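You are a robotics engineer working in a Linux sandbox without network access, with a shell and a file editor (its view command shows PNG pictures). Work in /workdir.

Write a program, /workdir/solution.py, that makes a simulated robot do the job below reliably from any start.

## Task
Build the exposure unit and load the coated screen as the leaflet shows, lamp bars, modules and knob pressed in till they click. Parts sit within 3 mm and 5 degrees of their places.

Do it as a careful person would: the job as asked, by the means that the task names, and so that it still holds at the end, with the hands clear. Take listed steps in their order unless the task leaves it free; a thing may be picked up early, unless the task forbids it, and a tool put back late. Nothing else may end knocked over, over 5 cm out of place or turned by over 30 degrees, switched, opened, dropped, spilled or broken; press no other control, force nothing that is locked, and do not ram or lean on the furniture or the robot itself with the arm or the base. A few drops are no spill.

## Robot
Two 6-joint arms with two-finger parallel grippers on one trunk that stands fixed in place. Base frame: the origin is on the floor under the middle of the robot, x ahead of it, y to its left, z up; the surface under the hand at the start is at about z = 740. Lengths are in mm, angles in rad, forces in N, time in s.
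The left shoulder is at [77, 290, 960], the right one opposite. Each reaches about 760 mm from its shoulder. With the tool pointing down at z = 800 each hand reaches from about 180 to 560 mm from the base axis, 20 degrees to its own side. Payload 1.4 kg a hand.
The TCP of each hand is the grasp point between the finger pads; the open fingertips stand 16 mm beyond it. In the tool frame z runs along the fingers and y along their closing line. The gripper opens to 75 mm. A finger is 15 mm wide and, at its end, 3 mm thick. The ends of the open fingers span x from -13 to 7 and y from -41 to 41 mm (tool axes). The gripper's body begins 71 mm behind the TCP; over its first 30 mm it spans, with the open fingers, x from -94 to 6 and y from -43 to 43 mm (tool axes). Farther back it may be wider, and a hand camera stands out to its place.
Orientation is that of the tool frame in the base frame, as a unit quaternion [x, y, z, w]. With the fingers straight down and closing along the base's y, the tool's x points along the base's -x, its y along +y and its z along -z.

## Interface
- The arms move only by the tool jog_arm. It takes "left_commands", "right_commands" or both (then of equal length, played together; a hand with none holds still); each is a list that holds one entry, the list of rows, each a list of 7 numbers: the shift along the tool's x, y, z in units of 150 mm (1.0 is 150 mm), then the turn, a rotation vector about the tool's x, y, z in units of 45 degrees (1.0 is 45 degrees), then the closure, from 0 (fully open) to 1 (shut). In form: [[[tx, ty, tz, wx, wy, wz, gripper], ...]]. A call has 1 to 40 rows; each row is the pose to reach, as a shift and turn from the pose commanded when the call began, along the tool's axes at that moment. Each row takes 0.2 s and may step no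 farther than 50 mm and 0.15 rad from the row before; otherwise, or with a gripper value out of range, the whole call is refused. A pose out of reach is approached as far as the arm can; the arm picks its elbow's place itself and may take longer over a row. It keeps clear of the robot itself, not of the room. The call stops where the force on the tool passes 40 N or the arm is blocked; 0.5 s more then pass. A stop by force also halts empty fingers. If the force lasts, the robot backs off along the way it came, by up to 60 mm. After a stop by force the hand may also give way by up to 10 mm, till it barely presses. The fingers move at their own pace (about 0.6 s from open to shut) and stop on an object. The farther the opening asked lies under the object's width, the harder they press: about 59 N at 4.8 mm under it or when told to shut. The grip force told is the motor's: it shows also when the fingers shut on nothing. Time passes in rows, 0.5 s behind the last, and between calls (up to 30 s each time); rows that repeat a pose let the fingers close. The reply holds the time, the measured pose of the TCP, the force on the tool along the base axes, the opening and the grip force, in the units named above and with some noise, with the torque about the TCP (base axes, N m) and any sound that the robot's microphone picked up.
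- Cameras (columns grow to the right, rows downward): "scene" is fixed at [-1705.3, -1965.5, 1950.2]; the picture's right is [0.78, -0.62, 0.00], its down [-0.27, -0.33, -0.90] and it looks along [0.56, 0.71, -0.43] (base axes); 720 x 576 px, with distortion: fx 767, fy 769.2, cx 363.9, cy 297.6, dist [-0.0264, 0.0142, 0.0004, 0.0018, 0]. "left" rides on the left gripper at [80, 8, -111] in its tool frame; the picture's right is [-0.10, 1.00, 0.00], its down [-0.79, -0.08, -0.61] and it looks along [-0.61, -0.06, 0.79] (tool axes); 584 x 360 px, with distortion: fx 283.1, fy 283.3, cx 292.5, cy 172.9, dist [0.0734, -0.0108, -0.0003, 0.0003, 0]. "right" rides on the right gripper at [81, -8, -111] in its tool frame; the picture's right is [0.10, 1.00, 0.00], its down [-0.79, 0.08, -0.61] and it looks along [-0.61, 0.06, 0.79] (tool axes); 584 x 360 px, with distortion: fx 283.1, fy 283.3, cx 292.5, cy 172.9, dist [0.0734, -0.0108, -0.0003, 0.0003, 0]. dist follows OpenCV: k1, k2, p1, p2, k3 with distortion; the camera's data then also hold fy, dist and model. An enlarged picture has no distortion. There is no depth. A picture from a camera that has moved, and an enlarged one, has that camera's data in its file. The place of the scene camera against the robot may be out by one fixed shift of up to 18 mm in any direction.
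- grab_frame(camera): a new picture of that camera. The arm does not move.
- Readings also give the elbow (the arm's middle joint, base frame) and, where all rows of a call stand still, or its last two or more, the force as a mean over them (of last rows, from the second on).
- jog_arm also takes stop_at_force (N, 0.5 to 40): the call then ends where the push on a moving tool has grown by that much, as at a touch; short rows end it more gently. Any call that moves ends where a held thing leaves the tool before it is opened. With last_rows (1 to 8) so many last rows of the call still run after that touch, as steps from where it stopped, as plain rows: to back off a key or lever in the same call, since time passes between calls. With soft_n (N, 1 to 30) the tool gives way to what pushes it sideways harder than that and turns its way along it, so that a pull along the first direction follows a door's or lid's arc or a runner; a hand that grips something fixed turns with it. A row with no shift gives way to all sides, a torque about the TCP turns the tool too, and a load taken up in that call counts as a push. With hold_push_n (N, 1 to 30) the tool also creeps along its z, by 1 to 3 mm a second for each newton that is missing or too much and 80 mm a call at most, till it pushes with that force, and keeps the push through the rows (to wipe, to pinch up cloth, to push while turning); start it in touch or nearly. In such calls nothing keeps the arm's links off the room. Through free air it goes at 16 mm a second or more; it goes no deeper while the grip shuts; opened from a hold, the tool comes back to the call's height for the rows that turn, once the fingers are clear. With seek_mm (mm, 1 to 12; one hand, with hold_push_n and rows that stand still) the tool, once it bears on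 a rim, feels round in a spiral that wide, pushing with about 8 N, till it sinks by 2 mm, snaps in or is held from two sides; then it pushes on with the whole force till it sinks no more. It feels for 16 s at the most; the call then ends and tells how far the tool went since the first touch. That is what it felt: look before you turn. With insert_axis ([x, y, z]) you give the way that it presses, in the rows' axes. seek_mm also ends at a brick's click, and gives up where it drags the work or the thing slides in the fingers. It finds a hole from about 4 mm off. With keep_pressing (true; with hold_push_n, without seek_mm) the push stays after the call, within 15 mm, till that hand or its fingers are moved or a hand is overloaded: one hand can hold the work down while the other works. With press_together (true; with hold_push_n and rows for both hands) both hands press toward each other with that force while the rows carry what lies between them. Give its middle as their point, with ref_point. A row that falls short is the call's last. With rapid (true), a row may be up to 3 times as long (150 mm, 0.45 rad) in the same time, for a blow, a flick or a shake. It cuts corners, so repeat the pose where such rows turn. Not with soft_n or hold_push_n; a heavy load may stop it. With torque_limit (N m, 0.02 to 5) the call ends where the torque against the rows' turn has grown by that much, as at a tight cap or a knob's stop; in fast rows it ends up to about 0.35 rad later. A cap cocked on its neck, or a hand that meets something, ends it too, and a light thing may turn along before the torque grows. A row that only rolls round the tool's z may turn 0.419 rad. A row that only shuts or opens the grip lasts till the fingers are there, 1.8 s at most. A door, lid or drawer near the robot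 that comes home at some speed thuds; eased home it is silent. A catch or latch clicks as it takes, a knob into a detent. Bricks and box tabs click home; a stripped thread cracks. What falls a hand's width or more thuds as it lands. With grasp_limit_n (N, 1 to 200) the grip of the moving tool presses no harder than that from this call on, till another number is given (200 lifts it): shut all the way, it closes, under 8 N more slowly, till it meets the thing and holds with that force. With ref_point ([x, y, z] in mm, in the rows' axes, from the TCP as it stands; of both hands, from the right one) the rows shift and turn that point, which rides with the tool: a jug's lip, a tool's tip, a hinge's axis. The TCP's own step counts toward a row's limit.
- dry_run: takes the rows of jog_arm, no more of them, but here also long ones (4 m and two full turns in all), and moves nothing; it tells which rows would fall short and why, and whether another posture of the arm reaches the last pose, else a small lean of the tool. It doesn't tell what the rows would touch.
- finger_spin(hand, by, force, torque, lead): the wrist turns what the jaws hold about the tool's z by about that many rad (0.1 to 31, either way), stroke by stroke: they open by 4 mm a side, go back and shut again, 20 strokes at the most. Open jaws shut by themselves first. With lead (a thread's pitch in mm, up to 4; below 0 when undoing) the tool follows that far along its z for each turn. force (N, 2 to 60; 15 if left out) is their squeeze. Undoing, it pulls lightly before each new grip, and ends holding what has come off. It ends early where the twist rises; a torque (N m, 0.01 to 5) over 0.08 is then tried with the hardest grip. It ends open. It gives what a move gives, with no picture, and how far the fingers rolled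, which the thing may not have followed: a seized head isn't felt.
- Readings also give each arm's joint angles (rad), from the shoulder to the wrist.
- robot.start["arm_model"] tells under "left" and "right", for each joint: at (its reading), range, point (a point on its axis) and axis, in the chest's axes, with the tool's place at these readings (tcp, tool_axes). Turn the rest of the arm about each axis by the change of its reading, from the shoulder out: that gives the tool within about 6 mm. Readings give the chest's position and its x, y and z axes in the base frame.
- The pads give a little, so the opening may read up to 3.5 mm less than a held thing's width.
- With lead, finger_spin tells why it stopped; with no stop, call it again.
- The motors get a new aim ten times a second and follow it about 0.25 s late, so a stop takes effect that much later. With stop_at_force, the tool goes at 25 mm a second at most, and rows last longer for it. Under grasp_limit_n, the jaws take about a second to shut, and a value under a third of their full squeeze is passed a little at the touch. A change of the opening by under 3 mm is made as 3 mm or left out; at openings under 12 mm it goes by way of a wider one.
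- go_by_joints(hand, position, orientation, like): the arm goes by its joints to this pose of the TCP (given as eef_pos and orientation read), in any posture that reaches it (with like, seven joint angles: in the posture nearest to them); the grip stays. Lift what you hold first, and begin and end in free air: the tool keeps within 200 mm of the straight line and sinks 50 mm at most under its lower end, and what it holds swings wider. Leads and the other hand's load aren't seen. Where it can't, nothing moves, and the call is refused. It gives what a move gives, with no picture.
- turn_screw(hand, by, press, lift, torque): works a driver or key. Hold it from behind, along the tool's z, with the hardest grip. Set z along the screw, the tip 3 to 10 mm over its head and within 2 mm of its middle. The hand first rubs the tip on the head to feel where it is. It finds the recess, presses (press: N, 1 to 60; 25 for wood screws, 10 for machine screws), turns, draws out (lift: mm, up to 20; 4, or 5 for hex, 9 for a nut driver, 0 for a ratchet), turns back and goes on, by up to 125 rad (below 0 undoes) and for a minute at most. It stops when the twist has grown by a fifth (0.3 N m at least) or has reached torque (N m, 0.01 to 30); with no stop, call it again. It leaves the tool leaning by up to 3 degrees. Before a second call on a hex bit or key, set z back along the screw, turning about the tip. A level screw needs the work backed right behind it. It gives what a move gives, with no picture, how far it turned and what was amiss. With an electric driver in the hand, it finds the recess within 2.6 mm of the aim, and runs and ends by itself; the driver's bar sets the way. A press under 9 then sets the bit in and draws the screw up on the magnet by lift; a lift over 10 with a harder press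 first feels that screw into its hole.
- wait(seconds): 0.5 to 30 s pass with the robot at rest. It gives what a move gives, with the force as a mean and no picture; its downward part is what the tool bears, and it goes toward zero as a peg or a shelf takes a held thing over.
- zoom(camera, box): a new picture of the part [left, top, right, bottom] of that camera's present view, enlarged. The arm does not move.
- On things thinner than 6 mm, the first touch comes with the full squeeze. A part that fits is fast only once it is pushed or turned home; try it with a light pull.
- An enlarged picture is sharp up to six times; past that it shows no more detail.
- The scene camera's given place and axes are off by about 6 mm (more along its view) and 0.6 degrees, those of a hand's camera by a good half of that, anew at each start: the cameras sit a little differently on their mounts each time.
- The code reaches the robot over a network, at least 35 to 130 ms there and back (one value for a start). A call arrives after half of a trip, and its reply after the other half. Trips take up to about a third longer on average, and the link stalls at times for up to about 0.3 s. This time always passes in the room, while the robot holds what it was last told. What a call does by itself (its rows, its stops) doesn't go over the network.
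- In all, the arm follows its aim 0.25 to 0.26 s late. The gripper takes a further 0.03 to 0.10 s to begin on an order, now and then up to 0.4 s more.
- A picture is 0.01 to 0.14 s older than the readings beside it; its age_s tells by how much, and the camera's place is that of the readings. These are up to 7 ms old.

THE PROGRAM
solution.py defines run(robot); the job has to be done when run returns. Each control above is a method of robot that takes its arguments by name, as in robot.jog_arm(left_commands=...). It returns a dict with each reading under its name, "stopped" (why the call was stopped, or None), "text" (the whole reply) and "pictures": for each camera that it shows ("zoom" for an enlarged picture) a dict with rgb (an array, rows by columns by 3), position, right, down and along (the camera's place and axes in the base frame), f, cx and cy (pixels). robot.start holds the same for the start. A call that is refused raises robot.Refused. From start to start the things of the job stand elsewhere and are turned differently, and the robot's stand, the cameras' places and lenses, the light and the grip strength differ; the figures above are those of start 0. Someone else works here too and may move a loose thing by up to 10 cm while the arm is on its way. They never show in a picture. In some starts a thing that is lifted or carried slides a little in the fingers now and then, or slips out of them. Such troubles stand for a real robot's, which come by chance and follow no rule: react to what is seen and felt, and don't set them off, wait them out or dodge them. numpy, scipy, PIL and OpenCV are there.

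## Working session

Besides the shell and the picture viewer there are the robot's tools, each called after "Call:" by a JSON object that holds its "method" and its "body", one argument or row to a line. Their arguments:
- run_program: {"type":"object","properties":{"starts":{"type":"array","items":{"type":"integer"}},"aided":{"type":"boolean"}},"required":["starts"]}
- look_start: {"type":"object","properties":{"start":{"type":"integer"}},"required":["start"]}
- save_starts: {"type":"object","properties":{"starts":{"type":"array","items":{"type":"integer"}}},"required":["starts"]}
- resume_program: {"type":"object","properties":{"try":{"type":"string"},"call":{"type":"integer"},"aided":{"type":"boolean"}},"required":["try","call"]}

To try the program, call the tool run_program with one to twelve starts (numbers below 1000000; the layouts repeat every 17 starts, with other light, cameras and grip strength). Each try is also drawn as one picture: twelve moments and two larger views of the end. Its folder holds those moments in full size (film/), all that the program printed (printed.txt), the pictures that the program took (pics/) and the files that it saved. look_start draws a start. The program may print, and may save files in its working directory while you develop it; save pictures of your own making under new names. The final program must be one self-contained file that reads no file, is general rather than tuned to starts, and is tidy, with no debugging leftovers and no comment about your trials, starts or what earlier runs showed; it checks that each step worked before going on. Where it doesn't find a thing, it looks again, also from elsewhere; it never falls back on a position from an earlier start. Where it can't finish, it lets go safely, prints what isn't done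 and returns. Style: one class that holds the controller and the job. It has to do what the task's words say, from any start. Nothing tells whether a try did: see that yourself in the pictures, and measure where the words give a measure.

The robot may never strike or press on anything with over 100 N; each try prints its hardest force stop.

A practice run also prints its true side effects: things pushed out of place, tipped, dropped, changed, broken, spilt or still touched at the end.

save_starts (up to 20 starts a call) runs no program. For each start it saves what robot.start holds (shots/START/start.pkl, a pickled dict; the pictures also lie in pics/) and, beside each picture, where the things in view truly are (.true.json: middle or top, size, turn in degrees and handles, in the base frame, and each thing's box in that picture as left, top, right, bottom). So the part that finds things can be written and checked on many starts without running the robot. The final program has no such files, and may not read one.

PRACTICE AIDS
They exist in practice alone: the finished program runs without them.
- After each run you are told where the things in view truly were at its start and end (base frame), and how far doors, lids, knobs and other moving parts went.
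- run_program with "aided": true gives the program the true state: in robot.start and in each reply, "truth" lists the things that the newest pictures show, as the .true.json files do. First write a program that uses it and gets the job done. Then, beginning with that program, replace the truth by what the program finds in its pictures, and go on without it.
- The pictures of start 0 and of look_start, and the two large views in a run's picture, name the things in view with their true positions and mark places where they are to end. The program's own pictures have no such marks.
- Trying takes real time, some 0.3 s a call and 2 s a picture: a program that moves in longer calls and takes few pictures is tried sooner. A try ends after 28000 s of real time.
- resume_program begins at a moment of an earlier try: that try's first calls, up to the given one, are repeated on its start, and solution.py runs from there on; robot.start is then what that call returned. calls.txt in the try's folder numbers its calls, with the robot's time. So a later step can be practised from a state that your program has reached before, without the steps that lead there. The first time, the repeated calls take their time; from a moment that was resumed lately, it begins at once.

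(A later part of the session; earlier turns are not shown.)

```bash
cd /workdir && ls && wc -l src/*.py && cat src/h_handle.py
```

```text
both.sh
dev.py
ed.py
lg.sh
lib.py
m.png
m2.png
mk.sh
mont.py
old
pics
runs
sh2.sh
shots
show.py
sm.py
solution.py
src
st.py
start0
t1.py
t10.py
t11.py
t12.py
t13.py
t14.py
t15.py
t16.py
t2.py
t3.py
t4.py
t4b.py
t5.py
t6.py
t7.py
t8.py
t9.py
tab.py
tmp
x1.py
x2.py
x3.py
x4.py
   208 src/a_geom.py
   276 src/b_shapes.py
   280 src/c_vision.py
   149 src/d_core.py
   149 src/e_find.py
   204 src/f_move.py
   187 src/g_plan.py
   443 src/h_handle.py
  1896 total
    # ------------------------------------------------------------ handling parts

    def refit(self, pictures, thing, *spread):
        """Fits a thing near its known pose; spreads as in stiffness."""
        T = self.place_of(thing)
        views = self.views(pictures, thing.kind, T, thing)
        return max((fit(views, SHAPES[thing.kind], T, stiffness(*spread), (*coarse, 1.2, .7, .5, .4))
                    for coarse in ((), (4, 2.8, 1.8))), key=lambda found: found.merit)

    def correct(self, arm, miss, pivot):
        """Moves the hand's aim by what a point of it was seen to miss."""
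        self.settle(arm, nudged(tool_pose(arm, arm.aim), miss, pivot))

    def close_up(self, arm, thing):
        model = SHAPES[thing.kind]
        return self.snap(arm, apply(self.place_of(thing), model.centre), norm(model.size) / 2 + 12)

    def grip(self, arm, thing, stance):
        """Steers the fingers round a part by sight, shuts them, and measures how it sits between them."""
        model, down = SHAPES[thing.kind], way_in(stance['tool'])
        gap = min(45, apply(thing.T, model.corners)[:, 2].max() + 24 - stance['tool'][2, 3])
        round_from_above = not PARTS[thing.kind].period and abs(thing.T[2, 2]) > .9
        self.call_up(arm)
        arm.opening = min(75, stance['width'] + stance['margin'])
        self.approach(arm, shift(-gap * down) @ stance['tool'])
        for _ in range(3):
            found = self.refit([self.close_up(arm, thing)], thing, 5, 5, .7, .5, .5, .1 if round_from_above else 4)
            if found.score < (.55 if norm((found.T - thing.T)[:2, 3]) < 4 else .64):
                raise Setback(f'the {thing.kind} is no longer where it was')
            tool = found.T @ inv(thing.T) @ stance['tool']
            miss = difference(shift(-gap * down) @ tool, tool_pose(arm, arm.q), PADS)
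            self.correct(arm, miss, PADS)
            if norm(miss[:2]) < stance['margin'] / 4:
                break
        if thing.seat is not None:
            self.case.T = shift((found.T - thing.T)[:3, 3] * [1, 1, 0]) @ self.case.T
        self.step(arm, gap * down, 6)
        self.set_opening(arm, 0, 4)
        if not -5.5 < arm.width - stance['width'] < 3:
            raise Setback(f'the fingers did not get the {thing.kind}')
        along_pads = difference(inv(tool_pose(arm, arm.q)) @ tool, np.eye(4), PADS) * [1, 0, 1, 0, 1, 0]
        arm.held, arm.grasp, thing.seat = thing, nudged(np.eye(4), along_pads, PADS) @ stance['grasp'], None
        arm.grasp = self.fit_grasp(arm, [self.close_up(arm, thing)], grounded=True)
        arm.point = apply(arm.grasp, model.centre)

    def lift(self, arm):
        part = PARTS[arm.held.kind]
        self.step(arm, 8 * Z, 3, part.weight * Z)
        self.step(arm, max(30, part.entry) * Z)

    def let_go(self, arm, margin=8):
        """Opens the fingers and draws them out."""
        if arm.held:
            arm.held.T, arm.held = self.place_of(arm.held), None
        self.set_opening(arm, min(75, arm.width + margin + 2))
        arm.point = PADS
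        self.step(arm, -35 * way_in(tool_pose(arm, arm.aim)), 7, np.zeros(3))

    def land(self, arm, move):
        """Lowers the held part onto what is under it, and hands its weight over."""
        self.step(arm, move, 2.5)
        self.play(arm, [arm.aim] * 2, push=np.zeros(3))

    def fit_grasp(self, arm, pictures, grounded=False):
        """Fits the held part between the pads, where pictures tell little about its distance.

        While it stands on the ground its height is known; afterwards a change has to show clearly to be believed."""
        thing, tools = arm.held, [tool_pose(arm, picture.q) for picture in pictures]
        model, down = SHAPES[thing.kind], way_in(tools[0]) @ tools[0][:3, :3]
        views = [self.views([picture], thing.kind, tool @ arm.grasp, thing, tool)[0] for picture, tool in zip(pictures, tools)]
        level = np.cross(Y, down)

        def trial(doubt, slides, turns, *guesses):
            turns = np.diag(turns) * DEG
            modes = np.block([[np.diag(slides) @ [level, Y, down], np.zeros((3, 3))],
                              [np.cross(turns, apply(arm.grasp, model.centre) - PADS), turns]])
            fits = [fit(views, model, guess @ arm.grasp, np.linalg.inv(modes.T @ modes),
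                        (2.5, 1.7, 1.2, .7, .5, .4), arm.grasp) for guess in (np.eye(4), *guesses)]
            return [(found.merit - doubt * len(views), found) for found in fits]

        if grounded:
            trials = trial(0, (3, .5, .1), (.5, .5, .7), *shift(np.outer([-3, 3], level)))
        else:
            trials = [*trial(0, (.03, .1, .03), (.1, .1, .1)),
                      *trial(4, (.03, .1, 4), (.1, .1, .1), *shift(np.outer([-3, 3, 7], down))),
                      *trial(35 if thing.kind == 'fan' else 13, (2 if model.size[0] > 100 else .03, .5, 2), (2, 5, 1),
                             *(about(PADS, ry(swing)) for swing in (-18, -8, 8, 18))),
                      *trial(35 if thing.kind == 'fan' else 15, (4, .3, 6), (1, 2, .5),
                             *shift(lattice([-3, 3], [0], [0, 6]) @ [level, Y, down]))]
        found = max(trials, key=lambda entry: entry[0])[1]
        return found.T if found.score > (.5 if grounded else .65) else arm.grasp

    def check_grasp(self, arm):
        """Follows a part that has slid in the fingers; as what lies behind it can feign that, it has to show from three places."""
        pictures, corners = [self.close_up(arm, arm.held)], SHAPES[arm.held.kind].corners
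        grasp = self.fit_grasp(arm, pictures)
        if norm(apply(grasp, corners) - apply(arm.grasp, corners), axis=1).max() > 1:
            tool = tool_pose(arm, arm.aim)
            moves = [25 * Z, 25 * Z + 20 * unit((arm.links.base - tool[:3, 3]) @ tool[:3, 1] * tool[:3, 1] * [1, 1, 0])]
            for move in moves:
                self.step(arm, move)
                pictures.append(self.close_up(arm, arm.held))
            grasp = self.fit_grasp(arm, pictures)
            for move in moves[::-1]:
                self.step(arm, -move)
        arm.grasp = grasp

    def set_down(self, arm, stance):
        """Puts the held part on the bench."""
        self.travel(arm, readings_for(arm, shift(25 * Z) @ stance['tool']))
        self.check_grasp(arm)
        self.settle(arm, shift(10 * Z) @ stance['tool'] @ stance['grasp'] @ inv(arm.grasp))
        self.land(arm, -12.5 * Z)
        self.let_go(arm, stance['margin'])

    def sight_seat(self, arm, thing, seat, bases):
        """Looks past a part for its place, and follows the case by what shows of it and of the parts on it."""
        radius = max(norm(SHAPES[thing.kind].size[:2]) / 2 + 45, 120 * (self.case.kind == 'unit'))
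        picture, goal = self.snap(arm, self.place_of(thing)[:3, 3], radius), None
        for base in bases:
            found = self.refit([picture], base, 3, 3, 1, .3, .3, 1.5 if base is self.case else .3)
            if found.score > .55 and found.sought > 20:
                goal = found.T @ inv(self.place_of(base)) @ self.case.T @ seat
                self.case.T = levelled(goal, TABLE + seat[2, 3]) @ inv(seat)
        if goal is None:
            raise Setback('the case is no longer where it was')
        return goal

    def bases(self, *kinds):
        return [self.case, *(thing for kind in kinds for thing in self.things if thing.kind == kind and thing.seat is not None)]

    def line_up(self, arm, seat, bases, aside):
        """Steers the held part by sight to just over its place, and returns how far over."""
        thing, part = arm.held, PARTS[arm.held.kind]
        foot = lattice([-.5, .5], [-.5, .5], [0]) * SHAPES[thing.kind].size * bool(part.period)
        for look in range(7):
            goal = shift((part.entry + HOVER) * Z + aside) @ self.sight_seat(arm, thing, seat, bases)
            off = apply(goal, foot) - apply(self.place_of(thing), foot)
            if norm(off[:, :2], axis=1).max() < .5 + .15 * look and np.abs(off[:, 2]).max() < 3:
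                return HOVER - off[:, 2].mean()
            miss = difference(goal, self.place_of(thing))
            self.correct(arm, miss * (1 if norm(miss[:3]) > 4 else .6), arm.grasp[:3, 3])
        return HOVER

    def press_home(self, arm, clicks, most):
        """Presses harder and harder until the part clicks; one held slightly askew clicks only as it is let go."""
        for force in np.linspace(9, most, 5):
            if self.clicks == clicks:
                self.bear(arm, -force * Z)
        self.bear(arm, -4 * Z)
        self.bear(arm, np.zeros(3))
        if self.clicks == clicks:
            self.set_opening(arm, arm.width + 6)
            self.step(arm, 3 * Z)
        if self.clicks == clicks:
            self.set_opening(arm, 0)
        return self.clicks > clicks

    def lower(self, arm, seat, landed=0):
        """Steers a part that has play in its place down to the very middle of it; tells whether it got down."""
        thing, limit = arm.held, np.inf
        for _ in range(12):
            miss = difference(self.sight_seat(arm, thing, seat, self.bases('screen')[::-1]), self.place_of(thing))[:3]
            height, aside = -miss[2], np.clip(.6 * miss, -3, 3) * [1, 1, 0]
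            if height > limit:
                return False
            if height > 11:
                self.step(arm, aside - 9 * Z, 2.5)
                limit = height - 2
                continue
            if landed and norm(miss[:2]) < .6 + .15 * landed:
                break
            if landed:
                self.step(arm, 9 * Z, 3, PARTS[thing.kind].weight * Z)
                self.correct(arm, np.r_[aside - 2 * Z, 0, 0, 0], PADS)
            self.land(arm, -7 * Z if landed else aside - (max(height, 0) + 1.5) * Z)
            landed, limit = landed + 1, 7
        return True

    def insert(self, arm, seat):
        """Puts the held part into its place; where it lands on the rim, that tells its true distance for the next try."""
        thing, part, clicks, most = arm.held, PARTS[arm.held.kind], self.clicks, 26
        bases, mouth, middle = self.bases('screen'), part.entry - (1.8 if part.clicks else 3), seat
        for pad in self.bases('pad')[1:]:
            seat = shift((pad.seat - seat)[:3, 3] * [1, 1, 0]) @ seat
        self.approach(arm, shift((part.entry + 15) * Z) @ self.case.T @ seat @ inv(arm.grasp))
        ahead = unit(np.cross(tool_pose(arm, arm.q)[:3, 1], Z))
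        for along, across in ((0, 0), (0, 0), (1, 0), (-1, 0), (0, 1), (0, -1), (2, 0), (-2, 0)):
            self.check_grasp(arm)
            gap = self.line_up(arm, seat, bases, 1.1 * (along * ahead + across * np.cross(Z, ahead)))
            for depth in (gap + 7.5, 3, 3)[:1 if part.clicks else 3]:
                self.step(arm, -depth * Z, 2)
                if part.clicks:
                    self.bear(arm, -4 * Z)
                goal = self.sight_seat(arm, thing, seat, bases)
                *aside, height = (inv(goal) @ self.place_of(thing))[:3, 3]
                if height < mouth or norm(aside) > 1.5:
                    break
            if part.clicks and (height < mouth or height < part.entry + 1 and norm(aside) < 1.2 or self.clicks > clicks):
                self.step(arm, -max(height, 0) * Z, 4)
                if self.press_home(arm, clicks, most):
                    return
                most = min(most + 3, 33)
            elif height >= mouth:
                ray = arm.eye[:3, 3] - arm.grasp[:3, 3]
                ray /= max(.4 * norm(ray), tool_pose(arm, arm.q)[2, :3] @ ray)
                arm.grasp = shift(np.clip(part.entry - .5 - height, -3, 3) * ray * (SHAPES[thing.kind].size[1] < 45)) @ arm.grasp
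            elif self.case.kind != 'unit':
                return self.land(arm, -(max(height, 0) + 1.5) * Z)
            elif self.lower(arm, middle):
                return
            self.bear(arm, part.weight * Z)
            self.step(arm, (part.entry + HOVER + 4 - (inv(goal) @ self.place_of(thing))[2, 3]) * Z, 4)
            self.settle(arm, shift((part.entry + HOVER) * Z) @ goal @ inv(arm.grasp))
        raise Setback(f'the {thing.kind} does not go in')

    def check_seated(self, thing, seat):
        """Measures from two sides how a part and the loose ones under it sit; returns how far aside it is."""
        pictures = self.look_round(apply(self.place_of(thing), SHAPES[thing.kind].centre), 70 if thing.kind == 'post' else 105, 2)
        for picture in pictures:
            found = self.refit([picture], self.case, 6, 6, 3, .7, .7, 2)
            if found.score < .55:
                raise Setback('the case is no longer where it was')
            picture.T = self.case.T @ inv(found.T) @ picture.T
        for other in self.bases('screen', 'pad', 'weight')[1:] or [thing]:
            found = self.refit(pictures, other, 3, 3, 3, 1.5, 1.5, 3)
            other.seat = levelled(inv(self.case.T) @ found.T, other.seat[2, 3])
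        off = difference(inv(self.case.T) @ found.T, seat, SHAPES[thing.kind].centre)
        aside, proud = 7 if self.case.kind == 'unit' else 3, 6 if thing.kind in ('pad', 'weight') else 3
        if found.score < .5 or norm(off[:2]) > aside or off[2] > proud or norm(off[3:5]) > 4 * DEG:
            thing.T, thing.seat = found.T, None
            raise Setback(f'the {thing.kind} does not sit in its place')
        return off[:3] * [1, 1, 0]

    def centre(self, plan):
        """Checks a part that was let go in its place, and sets it anew as long as it sits off the middle."""
        arm, thing, aim = plan.arm, plan.thing, plan.seat
        for attempt in range(5):
            off = self.check_seated(thing, plan.seat)
            worst = max(norm((other.seat - plan.seat)[:2, 3]) for other in [thing, *self.bases('pad')[1:]])
            if self.case.kind != 'unit' or worst < 1.5 + .3 * attempt or attempt == 4:
                return
            thing.T, aim = self.place_of(thing), shift(-.5 * off) @ aim
            plan.put['tool'] = thing.T @ inv(plan.put['grasp'])
            self.grip(arm, thing, plan.put)
            self.lower(arm, aim, 1)
            thing.seat = plan.seat
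            self.let_go(arm)

    # ------------------------------------------------------------ moving the case

    def lane(self, goal):
        """The room that the case sweeps on its way to a goal."""
        block = shape(box(0, 0, 296, 206, 0, 40, 'plain'))
        return [(block, nudged(self.case.T, share * difference(goal, self.case.T), (0, 0, 0))) for share in np.linspace(0, 1, 7)]

    def working_place(self):
        """The nearest place between the mats to which the case can be drawn."""
        fixed = height_map([(SHAPES[fixture.kind], fixture.T) for fixture in self.fixtures]) > TABLE + 1
        front = apply(self.case.T, SHAPES['case'].corners)[:, 0].min()
        farthest = min(front - self.bench()[0, 0] + 25, self.case.T[0, 3] - 345)
        moves = [shift((-pull, aside, 0)) @ self.case.T for pull in np.arange(farthest, 20, -20) for aside in (0, 10, -10, 20, -20)]
        touched = (fixed & (height_map(self.lane(self.case.T)[:1]) > TABLE + 1)).sum()
        return next((goal for goal in moves if (fixed & (height_map(self.lane(goal)) > TABLE + 1)).sum() <= touched), self.case.T)

    def rim_hold(self, goal):
        """The arm and the tool's pose on the case's rim, nearly in line with its weight, that serve best for a move."""
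        obstacles, options = self.obstacles(self.case), []
        holds = [pose(rz(turned + flip) @ DOWN @ ry(lean), (*point, RIM - 1.5 + abs(lean) / 15)) @ shift(-PADS)
                 for turned, point in [*((0, (x, y)) for x in range(-40, 21, 10) for y in (-93.5, 93.5)),
                                       *((90, (-138.5, y)) for y in range(-40, 41, 10))]
                 for flip in (0, 180) for lean in range(-30, 31, 10)]
        T = self.case.T @ np.array(holds)
        out_of_line = (apply(T, PADS) - apply(self.case.T, (25, 0, 0)))[:, 1]
        for arm in self.arms.values():
            leeway = np.min([self.leeway(arm, readings_for(arm, shift(up * Z) @ end @ holds))
                             for end in (self.case.T, goal) for up in (0, 50)], axis=0)
            room = np.min([headroom(obstacles.wide, fingers_at(T, 18)), self.clearance(arm, T, obstacles.far),
                           self.clearance(arm, goal @ holds, obstacles.far)], axis=0)
            cost = np.abs(out_of_line) / 15 + 5 * (1 + T[:, 2, 2]) + 12 * np.maximum(0, .4 - leeway) + 100 * ((room < 0) | (leeway < 0))
            options.append((cost.min(), arm, holds[cost.argmin()]))
        cost, arm, hold = min(options, key=lambda option: option[0])
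        if cost >= 100:
            raise Setback('the case cannot be taken by its rim')
        return arm, hold

    def slide_case(self, goal):
        """Slides the case by its rim, with a push that grows until it keeps up."""
        if norm((goal - self.case.T)[:2, 3]) < 15:
            return
        self.find_case()
        arm, hold = self.rim_hold(goal)
        self.call_up(arm)
        arm.opening = 18
        self.approach(arm, shift(25 * Z) @ self.case.T @ hold)
        found = self.refit([self.snap(arm)], self.case, 5, 5, 1.5, .3, .3, 2)
        if found.score < .55:
            raise Setback('the case is no longer where it was')
        self.correct(arm, difference(shift(20 * Z) @ found.T @ hold, tool_pose(arm, arm.q), PADS), PADS)
        self.step(arm, -22 * Z, 5)
        self.set_opening(arm, 0)
        if not 1.5 < arm.width < 6:
            raise Setback('the fingers did not get the rim')
        start, way, force = tool_pose(arm, arm.q), (goal - self.case.T)[:3, 3], 5
        for _ in range(30):
            gone = (tool_pose(arm, arm.q) - start)[:3, 3] @ unit(way)
            if gone > norm(way) + 2:
                break
            behind = (tool_pose(arm, arm.aim) - start)[:3, 3] @ unit(way) - gone
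            force = np.clip(force + .12 * (behind - 3), 0, 24)
            self.slide(arm, shift(min(gone + 18, norm(way) + 10) * unit(way)) @ start, 3, force * unit(way))
        self.bear(arm, np.zeros(3))
        self.let_go(arm, 13)
        self.find_case()

    # ------------------------------------------------------------ the job

    def free_hand(self, arm):
        """Puts what the hand still holds back where it took it, unless it has clicked in, and opens the fingers."""
        if arm.opening and not arm.held:
            return
        source, arm.source = arm.source, None
        self.bear(arm, np.zeros(3))
        if arm.held and source and self.clicks > source.clicks:
            arm.held.seat = source.seat
        elif arm.held and source and not arm.opening and arm.width > 6:
            self.lift(arm)
            return self.set_down(arm, source.pick)
        self.let_go(arm, 14)

    def recover(self):
        """Frees the hands and looks how things stand."""
        for arm in self.arms.values():
            self.free_hand(arm)
        self.find_case()
        for thing in [thing for thing in self.things if thing.unsure and thing.seat is None]:
            self.find_again(thing)

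    def persist(self, action, *arguments):
        """Does an action, and again after each setback."""
        for self.setbacks in range(7):
            try:
                if self.setbacks and self.things:
                    self.recover()
                return action(*arguments)
            except Setback as setback:
                print(f'Trying again, as {setback}.')
        raise Failure

    def advance(self, things, seats=(), keep_free=()):
        """Takes the handiest of some loose parts one hop toward a seat, or out of the way."""
        things[0].unsure = True
        plan = self.choose(things, seats, keep_free)
        thing, arm, things[0].unsure = plan.thing, plan.arm, False
        thing.unsure, arm.source, plan.clicks = True, plan, self.clicks
        self.grip(arm, thing, plan.pick)
        self.lift(arm)
        if plan.seat is None:
            self.set_down(arm, plan.put)
            self.find_again(thing)
            return
        self.insert(arm, plan.seat)
        thing.seat, arm.source = plan.seat, None
        self.unchecked = None if PARTS[thing.kind].clicks else plan
        self.let_go(arm)

    def fit_one(self, kind, places):
        """Brings one part of a kind nearer to its place or into it, and checks it there."""
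        if self.unchecked and self.unchecked.thing.seat is None:
            self.unchecked = None
        if not self.unchecked and self.open_seats(kind, places):
            self.take_stock([kind])
            things = [thing for thing in self.things if thing.kind == kind and thing.seat is None]
            if not things:
                raise Setback(f'a {kind} is not to be found')
            self.advance(things, self.open_seats(kind, places))
        if self.unchecked:
            self.centre(self.unchecked)
            self.unchecked = None

    def open_seats(self, kind, places):
        taken = [thing.seat[:3, 3] for thing in self.things if thing.kind == kind and thing.seat is not None]
        return [shift(place) for place in places if all(norm(place - other) > 10 for other in taken)]

    def install(self, steps):
        for kind, places in steps:
            for _ in range(5 + 3 * len(places)):
                if self.open_seats(kind, places):
                    self.persist(self.fit_one, kind, places)
            if self.open_seats(kind, places):
                raise Failure

    def shift_case(self, goal):
        """Clears the way of the case and slides it there; where that fails, the job goes on with the case as it stands."""
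        if norm((goal - self.case.T)[:2, 3]) < 15:
            return
        lane = self.lane(goal)
        swept = height_map(lane) > TABLE + 1

        def clear_and_slide():
            for _ in range(12):
                things = [thing for thing in self.things
                          if thing.seat is None and swept[map_index(apply(thing.T, SHAPES[thing.kind].edges['point']))].any()]
                if not things:
                    return self.slide_case(goal)
                self.advance(things, (), lane)

        try:
            self.persist(clear_and_slide)
        except Failure:
            print('The case could not be moved.')
            self.recover()

    def build(self):
        self.persist(self.take_stock, PARTS, self.persist(self.survey))
        home = self.case.T
        self.shift_case(self.working_place())
        self.install(FITTING)
        way = (home - self.case.T)[:3, 3]
        self.shift_case(shift(max(0, norm(way) - 28) * unit(way)) @ self.case.T)
        self.install(LOADING[:1])
        self.case.kind = 'unit'
        self.install(LOADING[1:])

    def run(self):
        try:
            self.build()
        except Setback as setback:
            print(f'Giving up, as {setback}.')
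        except Failure:
            print('Giving up.')
        for arm in list(self.arms.values()) * 3:
            try:
                self.free_hand(arm)
                self.park(arm)
            except Setback as setback:
                print(f'While clearing the hands, {setback}.')
        undone = [f'{len(self.open_seats(*step))} x {step[0]}' for step in FITTING + LOADING if self.open_seats(*step)]
        print('Not in place: ' + ', '.join(undone) if undone else 'The unit is built and the screen is loaded.')


def run(robot):
    ExposureUnitBuilder(robot).run()
```

```bash
cd /workdir && cat src/a_geom.py src/b_shapes.py
```

```text
"""Builds the exposure unit and loads the coated screen.

The hand cameras find the parts by matching edge models. Each arm is calibrated against the case, every part is
measured again in the fingers and steered to its place by sight, and each step is checked before the next.
Lengths are in mm; a pose is a 4 x 4 matrix; a part's origin is the middle of its underside.
"""
from types import SimpleNamespace as Record

import cv2
import numpy as np
from numpy.lib.stride_tricks import sliding_window_view
from numpy.linalg import norm
from scipy.optimize import least_squares
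from scipy.spatial import ConvexHull
from scipy.spatial.transform import Rotation

HANDS = ('left', 'right')
SIDE = {'left': 1, 'right': -1}
TABLE = 740.0
MAT = 9.0
DEG = np.pi / 180
X, Y, Z = np.eye(3)
DOWN = np.diag([-1.0, 1.0, -1.0])


# ---------------------------------------------------------------- poses

def unit(v):
    return v / (norm(v, axis=-1, keepdims=True) + 1e-12)


def turn(axis, angle):
    """Rotation matrices about coordinate axis 0, 1 or 2."""
    angle = np.asarray(angle, float)
    i, j = (axis + 1) % 3, (axis + 2) % 3
    R = np.zeros(angle.shape + (3, 3))
    R[..., axis, axis] = 1
    R[..., i, i] = R[..., j, j] = np.cos(angle)
    R[..., j, i] = np.sin(angle)
    R[..., i, j] = -R[..., j, i]
    return R


def rx(degrees):
    return turn(0, np.radians(degrees))


def ry(degrees):
    return turn(1, np.radians(degrees))


def rz(degrees):
    return turn(2, np.radians(degrees))


def rotation(vector):
    return cv2.Rodrigues(np.array(vector, float))[0]


def rotvec(R):
    return Rotation.from_matrix(R).as_rotvec()


def pose(R=np.eye(3), p=(0, 0, 0)):
    p = np.asarray(p, float)
    T = np.zeros(np.broadcast_shapes(R.shape[:-2], p.shape[:-1]) + (4, 4))
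    T[..., :3, :3], T[..., :3, 3], T[..., 3, 3] = R, p, 1
    return T


def shift(p):
    return pose(p=p)


def inv(T):
    R = np.swapaxes(T[..., :3, :3], -1, -2)
    return pose(R, -(R @ T[..., :3, 3:])[..., 0])


def apply(T, points):
    """One point, or rows of points, moved by one pose or by each of several."""
    points = np.asarray(points, float)
    if points.ndim == 1:
        return T[..., :3, :3] @ points + T[..., :3, 3]
    return points @ np.swapaxes(T[..., :3, :3], -1, -2) + T[..., None, :3, 3]


def about(point, R):
    """The turn R about a point."""
    return pose(R, point - R @ point)


def nudged(T, step, pivot):
    """T shifted by step[:3] and turned by step[3:] about its own point pivot."""
    return shift(step[:3]) @ about(apply(T, pivot), rotation(step[3:])) @ T


def difference(A, B, pivot=(0, 0, 0)):
    """The step that nudges B to A."""
    return np.r_[apply(A, pivot) - apply(B, pivot), rotvec(A[:3, :3] @ B[:3, :3].T)]


def heading(v):
    return np.degrees(np.arctan2(v[..., 1], v[..., 0]))


def levelled(T, height):
    return pose(rz(heading(T[:3, 0])), (*T[:2, 3], height))


def stiffness(*spread):
    """Information matrix for spreads in mm (three) and degrees (three)."""
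    return np.diag((np.array(spread) * [1, 1, 1, DEG, DEG, DEG]) ** -2.0)


# ---------------------------------------------------------------- arm kinematics

def read_links(model, chest):
    """Link lengths and joint ranges, for angles counted from upper arm up, forearm level, fingers down."""
    used = [0, 1, 3, 4, 5, 6]
    zero = np.array([0, 0, 1, 1, 1, 0]) * np.pi / 2
    M, points, axes = np.eye(4), [], []
    for joint, angle in zip(used, zero):
        point, axis = np.add(model['point'][joint], chest), unit(np.array(model['axis'][joint]))
        points.append(apply(M, point))
        axes.append(M[:3, :3] @ axis)
        M = M @ about(point, rotation(axis * (angle - model['at'][joint])))
    P, tcp = np.array(points), apply(M, np.add(model['tcp'], chest))
    signs = np.sign([axes[0][2], 1, 1, 1, axes[4][0], axes[5][2]])
    return Record(base=np.r_[P[0, :2], P[1, 2]], shoulder=P[1, 0] - P[0, 0], upper=P[2, 2] - P[1, 2],
                  fore=(P[3] - P[2]) * [1, 0, 1], drop=P[3, 2] - P[4, 2],
                  wrist=DOWN @ (np.r_[P[5, :2], P[4, 2]] - tcp), used=used, zero=zero, signs=signs,
                  range=np.sort((np.array(model['range'])[used] - zero[:, None]) * signs[:, None], axis=1))


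def forward(links, q):
    """Tool poses for joint angles."""
    swing, pitch = turn(2, q[..., 0]), np.cumsum(q[..., 1:4], axis=-1)
    wrist = (links.shoulder * X + turn(1, pitch[..., 0]) @ (links.upper * Z) + turn(1, pitch[..., 1]) @ links.fore
             - turn(1, pitch[..., 2]) @ (links.drop * Z))
    R = swing @ turn(1, pitch[..., 2]) @ turn(0, q[..., 4]) @ turn(2, q[..., 5]) @ DOWN
    return pose(R, links.base + (swing @ wrist[..., None])[..., 0] - R @ links.wrist)


def joints(links, T):
    """Joint angles for tool poses; beyond the reach the elbow comes out straight."""
    R = T[..., :3, :3]
    wrist = apply(T, links.wrist) - links.base
    swing = np.arctan2(wrist[..., 1], wrist[..., 0])
    M = turn(2, -swing) @ R @ DOWN
    pitch = np.arctan2(M[..., 0, 2], M[..., 2, 2])
    out = np.hypot(wrist[..., 0], wrist[..., 1]) - links.shoulder + links.drop * np.sin(pitch)
    up = wrist[..., 2] + links.drop * np.cos(pitch)
    fore = norm(links.fore)
    bend = np.arccos(np.clip((out ** 2 + up ** 2 - links.upper ** 2 - fore ** 2) / (2 * links.upper * fore), -1, 1))
    shoulder = np.arctan2(out, up) - np.arctan2(fore * np.sin(bend), links.upper + fore * np.cos(bend))
    elbow = bend - np.arctan2(links.fore[0], links.fore[2])
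    return np.stack([swing, shoulder, elbow, pitch - shoulder - elbow, -np.arcsin(np.clip(M[..., 1, 2], -1, 1)),
                     np.arctan2(M[..., 1, 0], M[..., 1, 1])], axis=-1)


# How far each joint trails its command through friction (rad), and how far it yields (rad per N mm).
LAG = np.array([3.5, 8, 7, 7, 5, 4]) / 1000
GIVE = 1 / np.array([80e3, 80e3, 80e3, 10e3, 10e3, 10e3])


def strain(links, q, force, point):
    """How far the commands have to lead rows of joint angles for a point of the tool to push with a force."""
    moves = apply(forward(links, q[:, None] + 1e-5 * np.eye(6)), point) - apply(forward(links, q[:, None]), point)
    return GIVE * (moves * force[:, None]).sum(2) / 1e-5


# What parts an arm from its readings: base shift and tilt, joint offsets, wrist sag, camera shift and turn.
ERROR_MEAN = np.array([0, 0, 0, 0, -.8, 0, 0, .35, 0, .5, 0, 0, .55, .7, .4, 0, 0, 0, 0, 0, 0])
ERROR_SPREAD = np.array([9, 5, 2, .25, .3, .1, .6, .5, .4, 2.2, 1.8, 1.8, .15, .25, .5, 2.5, 2.5, 5, .3, .3, .3])


def offset_pose(six, pivot=np.zeros(3)):
    return shift(six[:3]) @ about(pivot, rotation(six[3:] * DEG))


def joint_errors(error, q):
    """True joint angles less the read ones; the wrist yields to the hand's weight."""
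    level = turn(1, q[..., 1:4].sum(-1))
    hand = level @ turn(0, q[..., 4]) @ turn(2, q[..., 5])
    torque = np.cross(hand @ [-.14, 0, -.56] - level @ [0, 0, .74], -Z)
    sag = np.stack([torque[..., 1], (torque * level[..., 0]).sum(-1), (torque * hand[..., 2]).sum(-1)], axis=-1)
    return (error[6:12] + np.concatenate([0 * sag, sag * error[12:15]], axis=-1)) * DEG


def camera_pose(arm, q, error):
    true = forward(arm.links, q + joint_errors(error, q))
    return offset_pose(error[:6], arm.links.base) @ true @ arm.mount @ offset_pose(error[15:])


def tool_pose(arm, q):
    """Where the fingers truly are at these readings."""
    return camera_pose(arm, q, arm.error) @ inv(arm.eye)


def readings_for(arm, T):
    """The joint readings at which the fingers truly are at T."""
    error = arm.error
    base, camera = offset_pose(error[:6], arm.links.base), arm.mount @ offset_pose(error[15:])
    q = joints(arm.links, inv(base) @ T @ (arm.eye @ inv(camera)))
    return q - joint_errors(error, q - error[6:12] * DEG)


# ---------------------------------------------------------------- edge models

# Weights on log RGB whose sum is greater inside a material than beside it; zeros accept any contrast.
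CONTRAST = {'plain': (0, 0, 0), 'steel': (0, 0, 0), 'dark': (-.33, -.33, -.33), 'light': (.33, .33, .33),
            'gold': (.6, .4, -1), 'purple': (.4, -1, .6), 'red': (1, -.6, -.4), 'blue': (-1, -.1, .8),
            'green': (-1, .7, .3)}
MATERIALS = list(CONTRAST)
WEIGHTS = np.array(list(CONTRAST.values()), np.float32)
CREASE, MARKING, FLANK = range(3)
EDGE = np.dtype([('point', float, 3), ('along', float, 3), ('face', float, 3), ('other', float, 3),
                 ('radius', float), ('sort', int), ('weight', float), ('material', int)])


def edge_points(points, along, face, other, material, radius, sort, weight):
    edges = np.zeros(len(points), EDGE)
    for name, value in zip(EDGE.names, (points, along, face, other, radius, sort, weight, MATERIALS.index(material))):
        edges[name] = value
    return edges[edges['weight'] > 0]


def line(a, b, face, other, material, radius, sort, weight, step):
    count = int(norm(b - a) / step + .537)
    share = (np.arange(count) + .75) / (count + .5)
    return edge_points(a + share[:, None] * (b - a), unit(b - a), face, other, material, radius, sort, weight)


def circle(centre, size, face, material, radius, sort, weight):
    out = rz(np.linspace(0, 360, max(12, int(2.513 * size)), endpoint=False)) @ X
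    return edge_points(centre + size * out, np.cross(face, out), face, out, material, radius, sort, weight)


def solid(corners, material, radius=0, step=2.5, weight=1):
    """A piece of a shape: its edges, and the convex bodies that hide what is behind them."""
    corners = np.array(corners, float)
    hull = ConvexHull(corners)
    planes, edges = hull.equations, {}
    for i, neighbours in enumerate(hull.neighbors):
        for j in neighbours:
            if tuple(planes[i, :3].round(2)) < tuple(planes[j, :3].round(2)):
                a, b = sorted(set(hull.simplices[i]) & set(hull.simplices[j]))
                edges[a, b] = line(corners[a], corners[b], planes[i, :3], planes[j, :3], material, radius, CREASE,
                                   weight, step)
    body = Record(planes=np.unique(planes.round(5), axis=0), corners=corners, material=material)
    return np.concatenate([edges[key] for key in sorted(edges)]), [body]


def box(x, y, length, width, low, high, material, radius=0, step=2.5, weight=1):
    corners = [(x + s * length / 2, y + t * width / 2, z) for s in (-1, 1) for t in (-1, 1) for z in (low, high)]
    return solid(corners, material, radius, step, weight)


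def cylinder(x, y, size, low, high, material, radius=0, weight=1):
    a, b = np.array([[x, y, low], [x, y, high]], float)
    out = rz(np.arange(0, 360, 22.5)) @ X
    edges = [circle(a, size, -Z, material, radius, CREASE, weight),
             circle(b, size, Z, material, radius, CREASE, weight),
             line(a, b, 0, 0, material, size, FLANK, weight, 2.5),
             line(b, a, 0, 0, material, size, FLANK, weight, 2.5)]
    planes = np.r_[np.c_[out, -.98 * size - out @ a], [[0, 0, 1, -high], [0, 0, -1, low]]]
    body = Record(planes=planes, corners=np.r_[a + size * out, b + size * out], material=material)
    return np.concatenate(edges), [body]


def patch(centre, length, width, material, step=2.5, axes=(X, Y, Z), weight=1):
    """A flat rectangular marking."""
    u, v, up = axes
    sides = [(s * a, b) for s in (-1, 1) for a, b in ((u * length / 2, v * width / 2), (v * width / 2, u * length / 2))]
    return np.concatenate([line(centre + a - b, centre + a + b, up, unit(a), material, 0, MARKING, weight, step)
                           for a, b in sides]), []


def disc(centre, size, material, face=Z, weight=1):
    """A flat round marking."""
    return circle(centre, size, face, material, 0, MARKING, weight), []


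def frame(length, width, height, material, radius, x=0, z=0):
    return [piece for s in (-1, 1) for piece in (
        box(x, s * (width / 2 - 7), length, 14, z, z + height, material, radius, 5),
        box(x + s * (length / 2 - 7), 0, 14, width, z, z + height, material, radius, 5))]


def socket_wall(x, y, z, facing, length, height):
    section = ((0, 0), (3, 0), (3, height), (1.4, height), (0, height - 1.6))
    corners = [(out, s * length / 2, up) for s in (-1, 1) for out, up in section]
    return solid(apply(pose(rz(facing), (x, y, z)), corners), 'dark')


def shape(*pieces):
    bodies = [body for piece in pieces for body in piece[1]]
    corners = np.vstack([body.corners for body in bodies])
    return Record(edges=np.concatenate([piece[0] for piece in pieces]), bodies=bodies, corners=corners,
                  planes=np.vstack([body.planes for body in bodies]).astype(np.float32),
                  first=np.cumsum([0] + [len(body.planes) for body in bodies[:-1]]),
                  materials=np.array([MATERIALS.index(body.material) for body in bodies]),
                  centre=(corners.min(0) + corners.max(0)) / 2, size=np.ptp(corners, axis=0))


FLOOR, RIM, DECK, PANE = 13.0, 26.0, 27.0, 67.8
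BAR_PLACES = [(-40, y, FLOOR) for y in (-54, -18, 18, 54)]
POST_PLACES = [(-40 + x, y, FLOOR) for x in (-86, 86) for y in (-71, 71)]
SOCKETS = {'switch': (82.2, -62, 24, 24), 'fan': (100.2, 12, 40, 40), 'driver': (100.2, 68, 50, 30)}
SHAFT = (122.2, -62)


def case_body():
    return [box(101.35, 0, 77.3, 190, 0, DECK, 'blue', 1, 6), box(-138.5, 0, 3, 190, 0, RIM, 'blue', .5, 6),
            *[box(-38.65, y, 202.7, 3, 0, RIM, 'blue', .5, 6) for y in (-93.5, 93.5)],
            box(0, 0, 278, 188, 0, FLOOR, 'plain', weight=0), patch((-37.15, 0, FLOOR), 199.7, 184, 'light', 6)]


def case_fittings():
    pieces = [cylinder(*SHAFT, 2.9, DECK, 38, 'steel', 1, .5)]
    for x, y, z in POST_PLACES:
        pieces.append(cylinder(x, y, 3.4, z, 36, 'steel', 1, .5))
    for s in (-1, 1):
        for x, y, z in BAR_PLACES:
            pieces += [patch((x + 52 * s, y, z + .1), 6, 6, 'gold', 2),
                       socket_wall(x + 60.4 * s, y, z, 90 - 90 * s, 20.6, 6.6),
                       *[socket_wall(x + 55 * s, y + 7.4 * t, z, 90 * t, 16.7, 6.6) for t in (-1, 1)]]
        for x, y, length, width in SOCKETS.values():
            pieces += [patch((x + 6 * s, y, DECK + .1), 6, 6, 'plain', 2),
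                       socket_wall(x + s * (length / 2 + .4), y, DECK, 90 - 90 * s, width + 6.8, 5.5),
                       socket_wall(x, y + s * (width / 2 + .4), DECK, 90 * s, length + 6.8, 5.5)]
    return pieces


def pane(x=0, z=0):
    return [*frame(186, 156, 12, 'plain', .5, x, z),
            *[disc((x + u, v, z + 12), 3.8, 'dark') for u in (-86, 86) for v in (-71, 71)]]


def lamp_bar():
    body = box(0, 0, 120, 14, 0, 14.5, 'purple', .2)
    thin_margin = (body[0]['point'][:, 2] > 14.4) & (np.abs(body[0]['point'][:, 0]) < 55)
    body[0]['weight'][thin_margin] = .2
    return shape(body, patch((0, 0, 15.4), 108.7, 10.75, 'light'),
                 *[patch((x, 0, 15.6), 4.75, 4.75, 'gold', 2, weight=.5) for x in range(-45, 46, 15)])


# A finger in the tool's frame, y from its pad: the line that the camera sees, and two convex halves.
FINGER_LINE = np.array([[-32, 0, -22], [-6.3, 0, 14.9], [6, 0, 15.5], [7.7, 2.1, 14], [8, 6.8, -13.4], [8.8, 17, -40]])
FINGER_HALVES = (np.array([*FINGER_LINE[1:5], [8, 0, -13.4], [-26, 0, -13.4]]),
                 np.array([[8, 0, -13.4], [8, 6.8, -13.4], [-26, 0, -13.4], [-62, 0, -55], [9, 24, -52],
                           [10, 0, -71], [10, 27, -71], [-90, 0, -71]]))


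def open_fingers():
    face = unit(np.array([.6, 0, -.8]))
    pieces = [box(0, 0, 1, 1, 16, 17, 'plain', weight=0)]
    for s in (-1, 1):
        corners = (FINGER_LINE + 37.5 * Y) * [1, s, 1]
        pieces += [(line(a, b, face, s * unit(np.cross(face, b - a)), 'dark', 0, MARKING, 1, norm(b - a) / count), [])
                   for a, b, count in zip(corners, corners[1:], (12, 7, 2, 10, 10))]
    return shape(*pieces)


SHAPES = {
    'case': shape(*case_body(), *case_fittings()),
    'unit': shape(*case_body(), *pane(-40, PANE)),
    'bar': lamp_bar(),
    'fan': shape(box(0, 0, 40, 40, 0, 18, 'dark', 1.1), disc((0, 0, 18), 6.45, 'light', weight=2.5)),
    'driver': shape(box(0, 0, 50, 30, 0, 25.2, 'plain', .6), patch((0, 0, 25.2), 49.6, 29.6, 'light'),
                    *[box(7 * k, 0, 1.6, 28, 25.2, 30, 'plain', weight=0) for k in range(-3, 4)],
                    *[patch((7 * k, 0, 30), 1.6, 28, 'plain', 5, weight=.5) for k in range(-3, 4)],
                    *[patch((0, 15 * s, 13), 41, 10, 'light', axes=(X, Z, s * Y), weight=.5) for s in (-1, 1)]),
    'knob': shape(cylinder(0, 0, 10.9, 0, 13.15, 'plain'), cylinder(0, 0, 10.16, 13.15, 18, 'plain', .7),
                  disc((0, 0, 18), 9.9, 'light'), disc((0, 0, 0), 3.2, 'dark', -Z)),
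    'switch': shape(box(0, 0, 24, 24, 0, 20, 'red', 1.1), cylinder(0, 0, 7.9, 20, 22.6, 'plain', .1)),
    'post': shape(cylinder(0, 0, 8, 0, 55.7, 'dark'), cylinder(0, 0, 3, 55.7, 63, 'steel', .7)),
    'pane': shape(*pane()),
    'screen': shape(*frame(154, 124, 18, 'plain', 1.5), box(0, 0, 150, 120, 0, .8, 'purple', weight=0),
                    patch((0, 0, .8), 126, 96, 'purple', 5)),
    'pad': shape(box(0, 0, 120, 90, 0, 16.2, 'dark', 0, 5), box(0, 0, 120, 90, 16.2, 20.7, 'plain', .7, 5),
                 cylinder(0, 0, 7.3, 20.7, 62, 'steel', 1.5)),
    'weight': shape(cylinder(0, 0, 26, 0, 22, 'dark'), disc((0, 0, 22), 8.3, 'plain')),
    'mat': shape(box(0, 0, 350, 250, 0, MAT, 'green', 0, 10)),
    'pegs': shape(*[cylinder(x, -93, 3.5, MAT, 21, 'gold') for x in range(-158, 0, 45)]),
    'leaflet': shape(solid([ry(26) @ (x, y, z) for x in (0, 3) for y in (-211, 211) for z in (4, 300)], 'light', 0, 10),
                     solid([(x, y, z) for x, z in ((6, 0), (140, 0), (140, 270)) for y in (-205, 205)], 'plain',
                           weight=0)),
}

# Ranges of brightness, red over green and blue over green, in logs and against the mats' colour.
PINK, RED = ((-1.5, .5), (.4, 2), (.08, 1)), ((-1.5, .5), (.4, 2), (-.4, .15))
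PURPLE, WHITE = ((-1.6, .5), (0, .65), (.2, 1.5)), ((.15, 2), (-.04, .16), (-.02, .3))
BLACK, GREY = ((-3, -.35), (-.03, .17), (-.08, .17)), ((-.9, 2), (-.03, .12), (.02, .22))
PLY, CREAM = ((-.1, 2), (-.03, .35), (-.45, -.06)), ((-.35, 2), (.02, .14), (-.07, .1))
SHEEN = ((-.35, .1), (0, .09), (.025, .12))


def traits(colours, period, entry, grips, count=1, lying=(), clicks=False, weight=.2):
    """period: the turn after which it looks the same (0: round); entry: how far it slides into its place;
    grips: (closing axis, width, middle of the pads); lying: other ways in which it is looked for."""
    return Record(colours=colours, period=period, entry=entry, grips=grips, count=count, lying=lying, clicks=clicks,
                  weight=weight)


def across(axis, width, *heights):
    return [(axis, width, (0, 0, height)) for height in heights]


def by_rim(x, y, *heights):
    return [grip for z in heights for grip in (('x', 14, (x, 0, z)), ('y', 14, (0, y, z)))]


PARTS = {
    'screen': traits([PINK, PLY], 180, 9, by_rim(70, 55, 15.5, 17, 18.5), weight=1),
    'pane': traits([GREY], 180, 7.3, by_rim(86, 71, 8.5, 10.5), weight=2.7),
    'pad': traits([PLY, BLACK, WHITE], 180, 17, across('any', 14.5, 48), weight=.7),
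    'bar': traits([PURPLE, WHITE], 180, 6.6, [*across('y', 14, .5, 10, 12.5), ('z', 15.4, (0, -7, 7.7))], 4, [rx(90)], True),
    'weight': traits([BLACK, SHEEN], 0, 41.3, across('y', 52, 12), weight=3),
    'fan': traits([BLACK], 90, 5.5, across('y', 40, 14.5, 17), clicks=True),
    'switch': traits([RED], 90, 5.5, across('y', 24, 11, 14.5, 17), 1, [rx(90)], True),
    'driver': traits([GREY, CREAM], 180, 5.5, across('y', 30, 17.5) + across('x', 50, 17.5), clicks=True),
    'knob': traits([CREAM, WHITE], 0, 11, across('y', 21.8, 9, 11.5), 1, [rx(90)], True),
    'post': traits([BLACK, SHEEN], 0, 23, across('y', 16, 32, 46) + across('z', 63, 31.5), 4, [rx(90), rx(52), rx(36)]),
}

# The leaflet's steps: a kind of part and its places in the case's frame.
FITTING = [('bar', BAR_PLACES), *[(kind, [(*SOCKETS.get(kind, SHAFT)[:2], DECK)])
                                  for kind in ('fan', 'driver', 'knob', 'switch')], ('post', POST_PLACES)]
LOADING = [(kind, [(-40, 0, z)]) for kind, z in (('pane', PANE), ('screen', 70.8), ('pad', 72.3), ('weight', 93.6))]
HOVER = 4


def resting(model, R):
    """Poses with these turns that have the model's middle over the origin and its lowest point level with it."""
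    T = pose(R, -R @ model.centre)
    T[..., 2, 3] -= apply(T, model.corners)[..., 2].min(-1)
    return T


def rests(kind, cell):
    """Every way that a part may lie, turned in steps that move its corners by about two cells."""
    model, part = SHAPES[kind], PARTS[kind]
    step = min(15, 4 * cell / norm(model.size) / DEG)
    turns = [rz(np.arange(0, part.period or 1, step))] + [rz(np.arange(0, 360, step)) @ R for R in part.lying]
    return resting(model, np.concatenate(turns))


def turnovers(model):
    """The ways in which a part can be put on another face and still fill about the same room."""
    turns = [rx(90), rx(-90), rx(180), ry(90), ry(-90)]
    return [about(model.centre, R) for R in turns if np.abs(np.abs(R @ model.size) - model.size).max() < 6]


def crossings(model, points, eye):
    """Which bodies each ray from a point to the eye passes, and how far along it leaves them."""
    start = points.astype(np.float32) @ model.planes[:, :3].T + model.planes[:, 3]
    change = model.planes[:, :3] @ eye.astype(np.float32) + model.planes[:, 3] - start
    share = -start / np.where(change == 0, 1e-6, change)
    enter = np.maximum.reduceat(np.where(change < 0, share, -9), model.first, axis=1)
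    leave = np.minimum.reduceat(np.where(change >= 0, share, 9), model.first, axis=1)
    return (enter < leave) & (enter < 1), leave


def outline(model, eye):
    """The edge points that show from an eye in the model's frame: points, outward normals, indices."""
    edges = model.edges
    view = unit(eye - edges['point'])
    front, back = (edges['face'] * view).sum(1), (edges['other'] * view).sum(1)
    index = np.flatnonzero(np.where(edges['sort'] == MARKING, front > .15,
                                    (edges['sort'] == FLANK) | ((front > 0) != (back > 0))))
    edges = edges[index]
    marking, flank = (edges['sort'] == MARKING)[:, None], (edges['sort'] == FLANK)[:, None]
    radius, corner = edges['radius'][:, None], edges['face'] + edges['other']
    normal = unit(np.cross(edges['along'], view[index]))
    normal *= np.where((normal * np.where(marking, edges['other'], corner)).sum(1) < 0, -1, 1)[:, None]
    probe = edges['point'] + np.where(marking, .1 * edges['face'], (radius * flank + .15) * normal)
    passed, leave = crossings(model, probe, eye)
    alike = (model.materials == edges['material'][:, None]) & ~marking
    shown = ~(passed & ((leave > .004) | alike)).any(1)
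    return (edges['point'] + radius * (normal - corner))[shown], normal[shown], index[shown]
```

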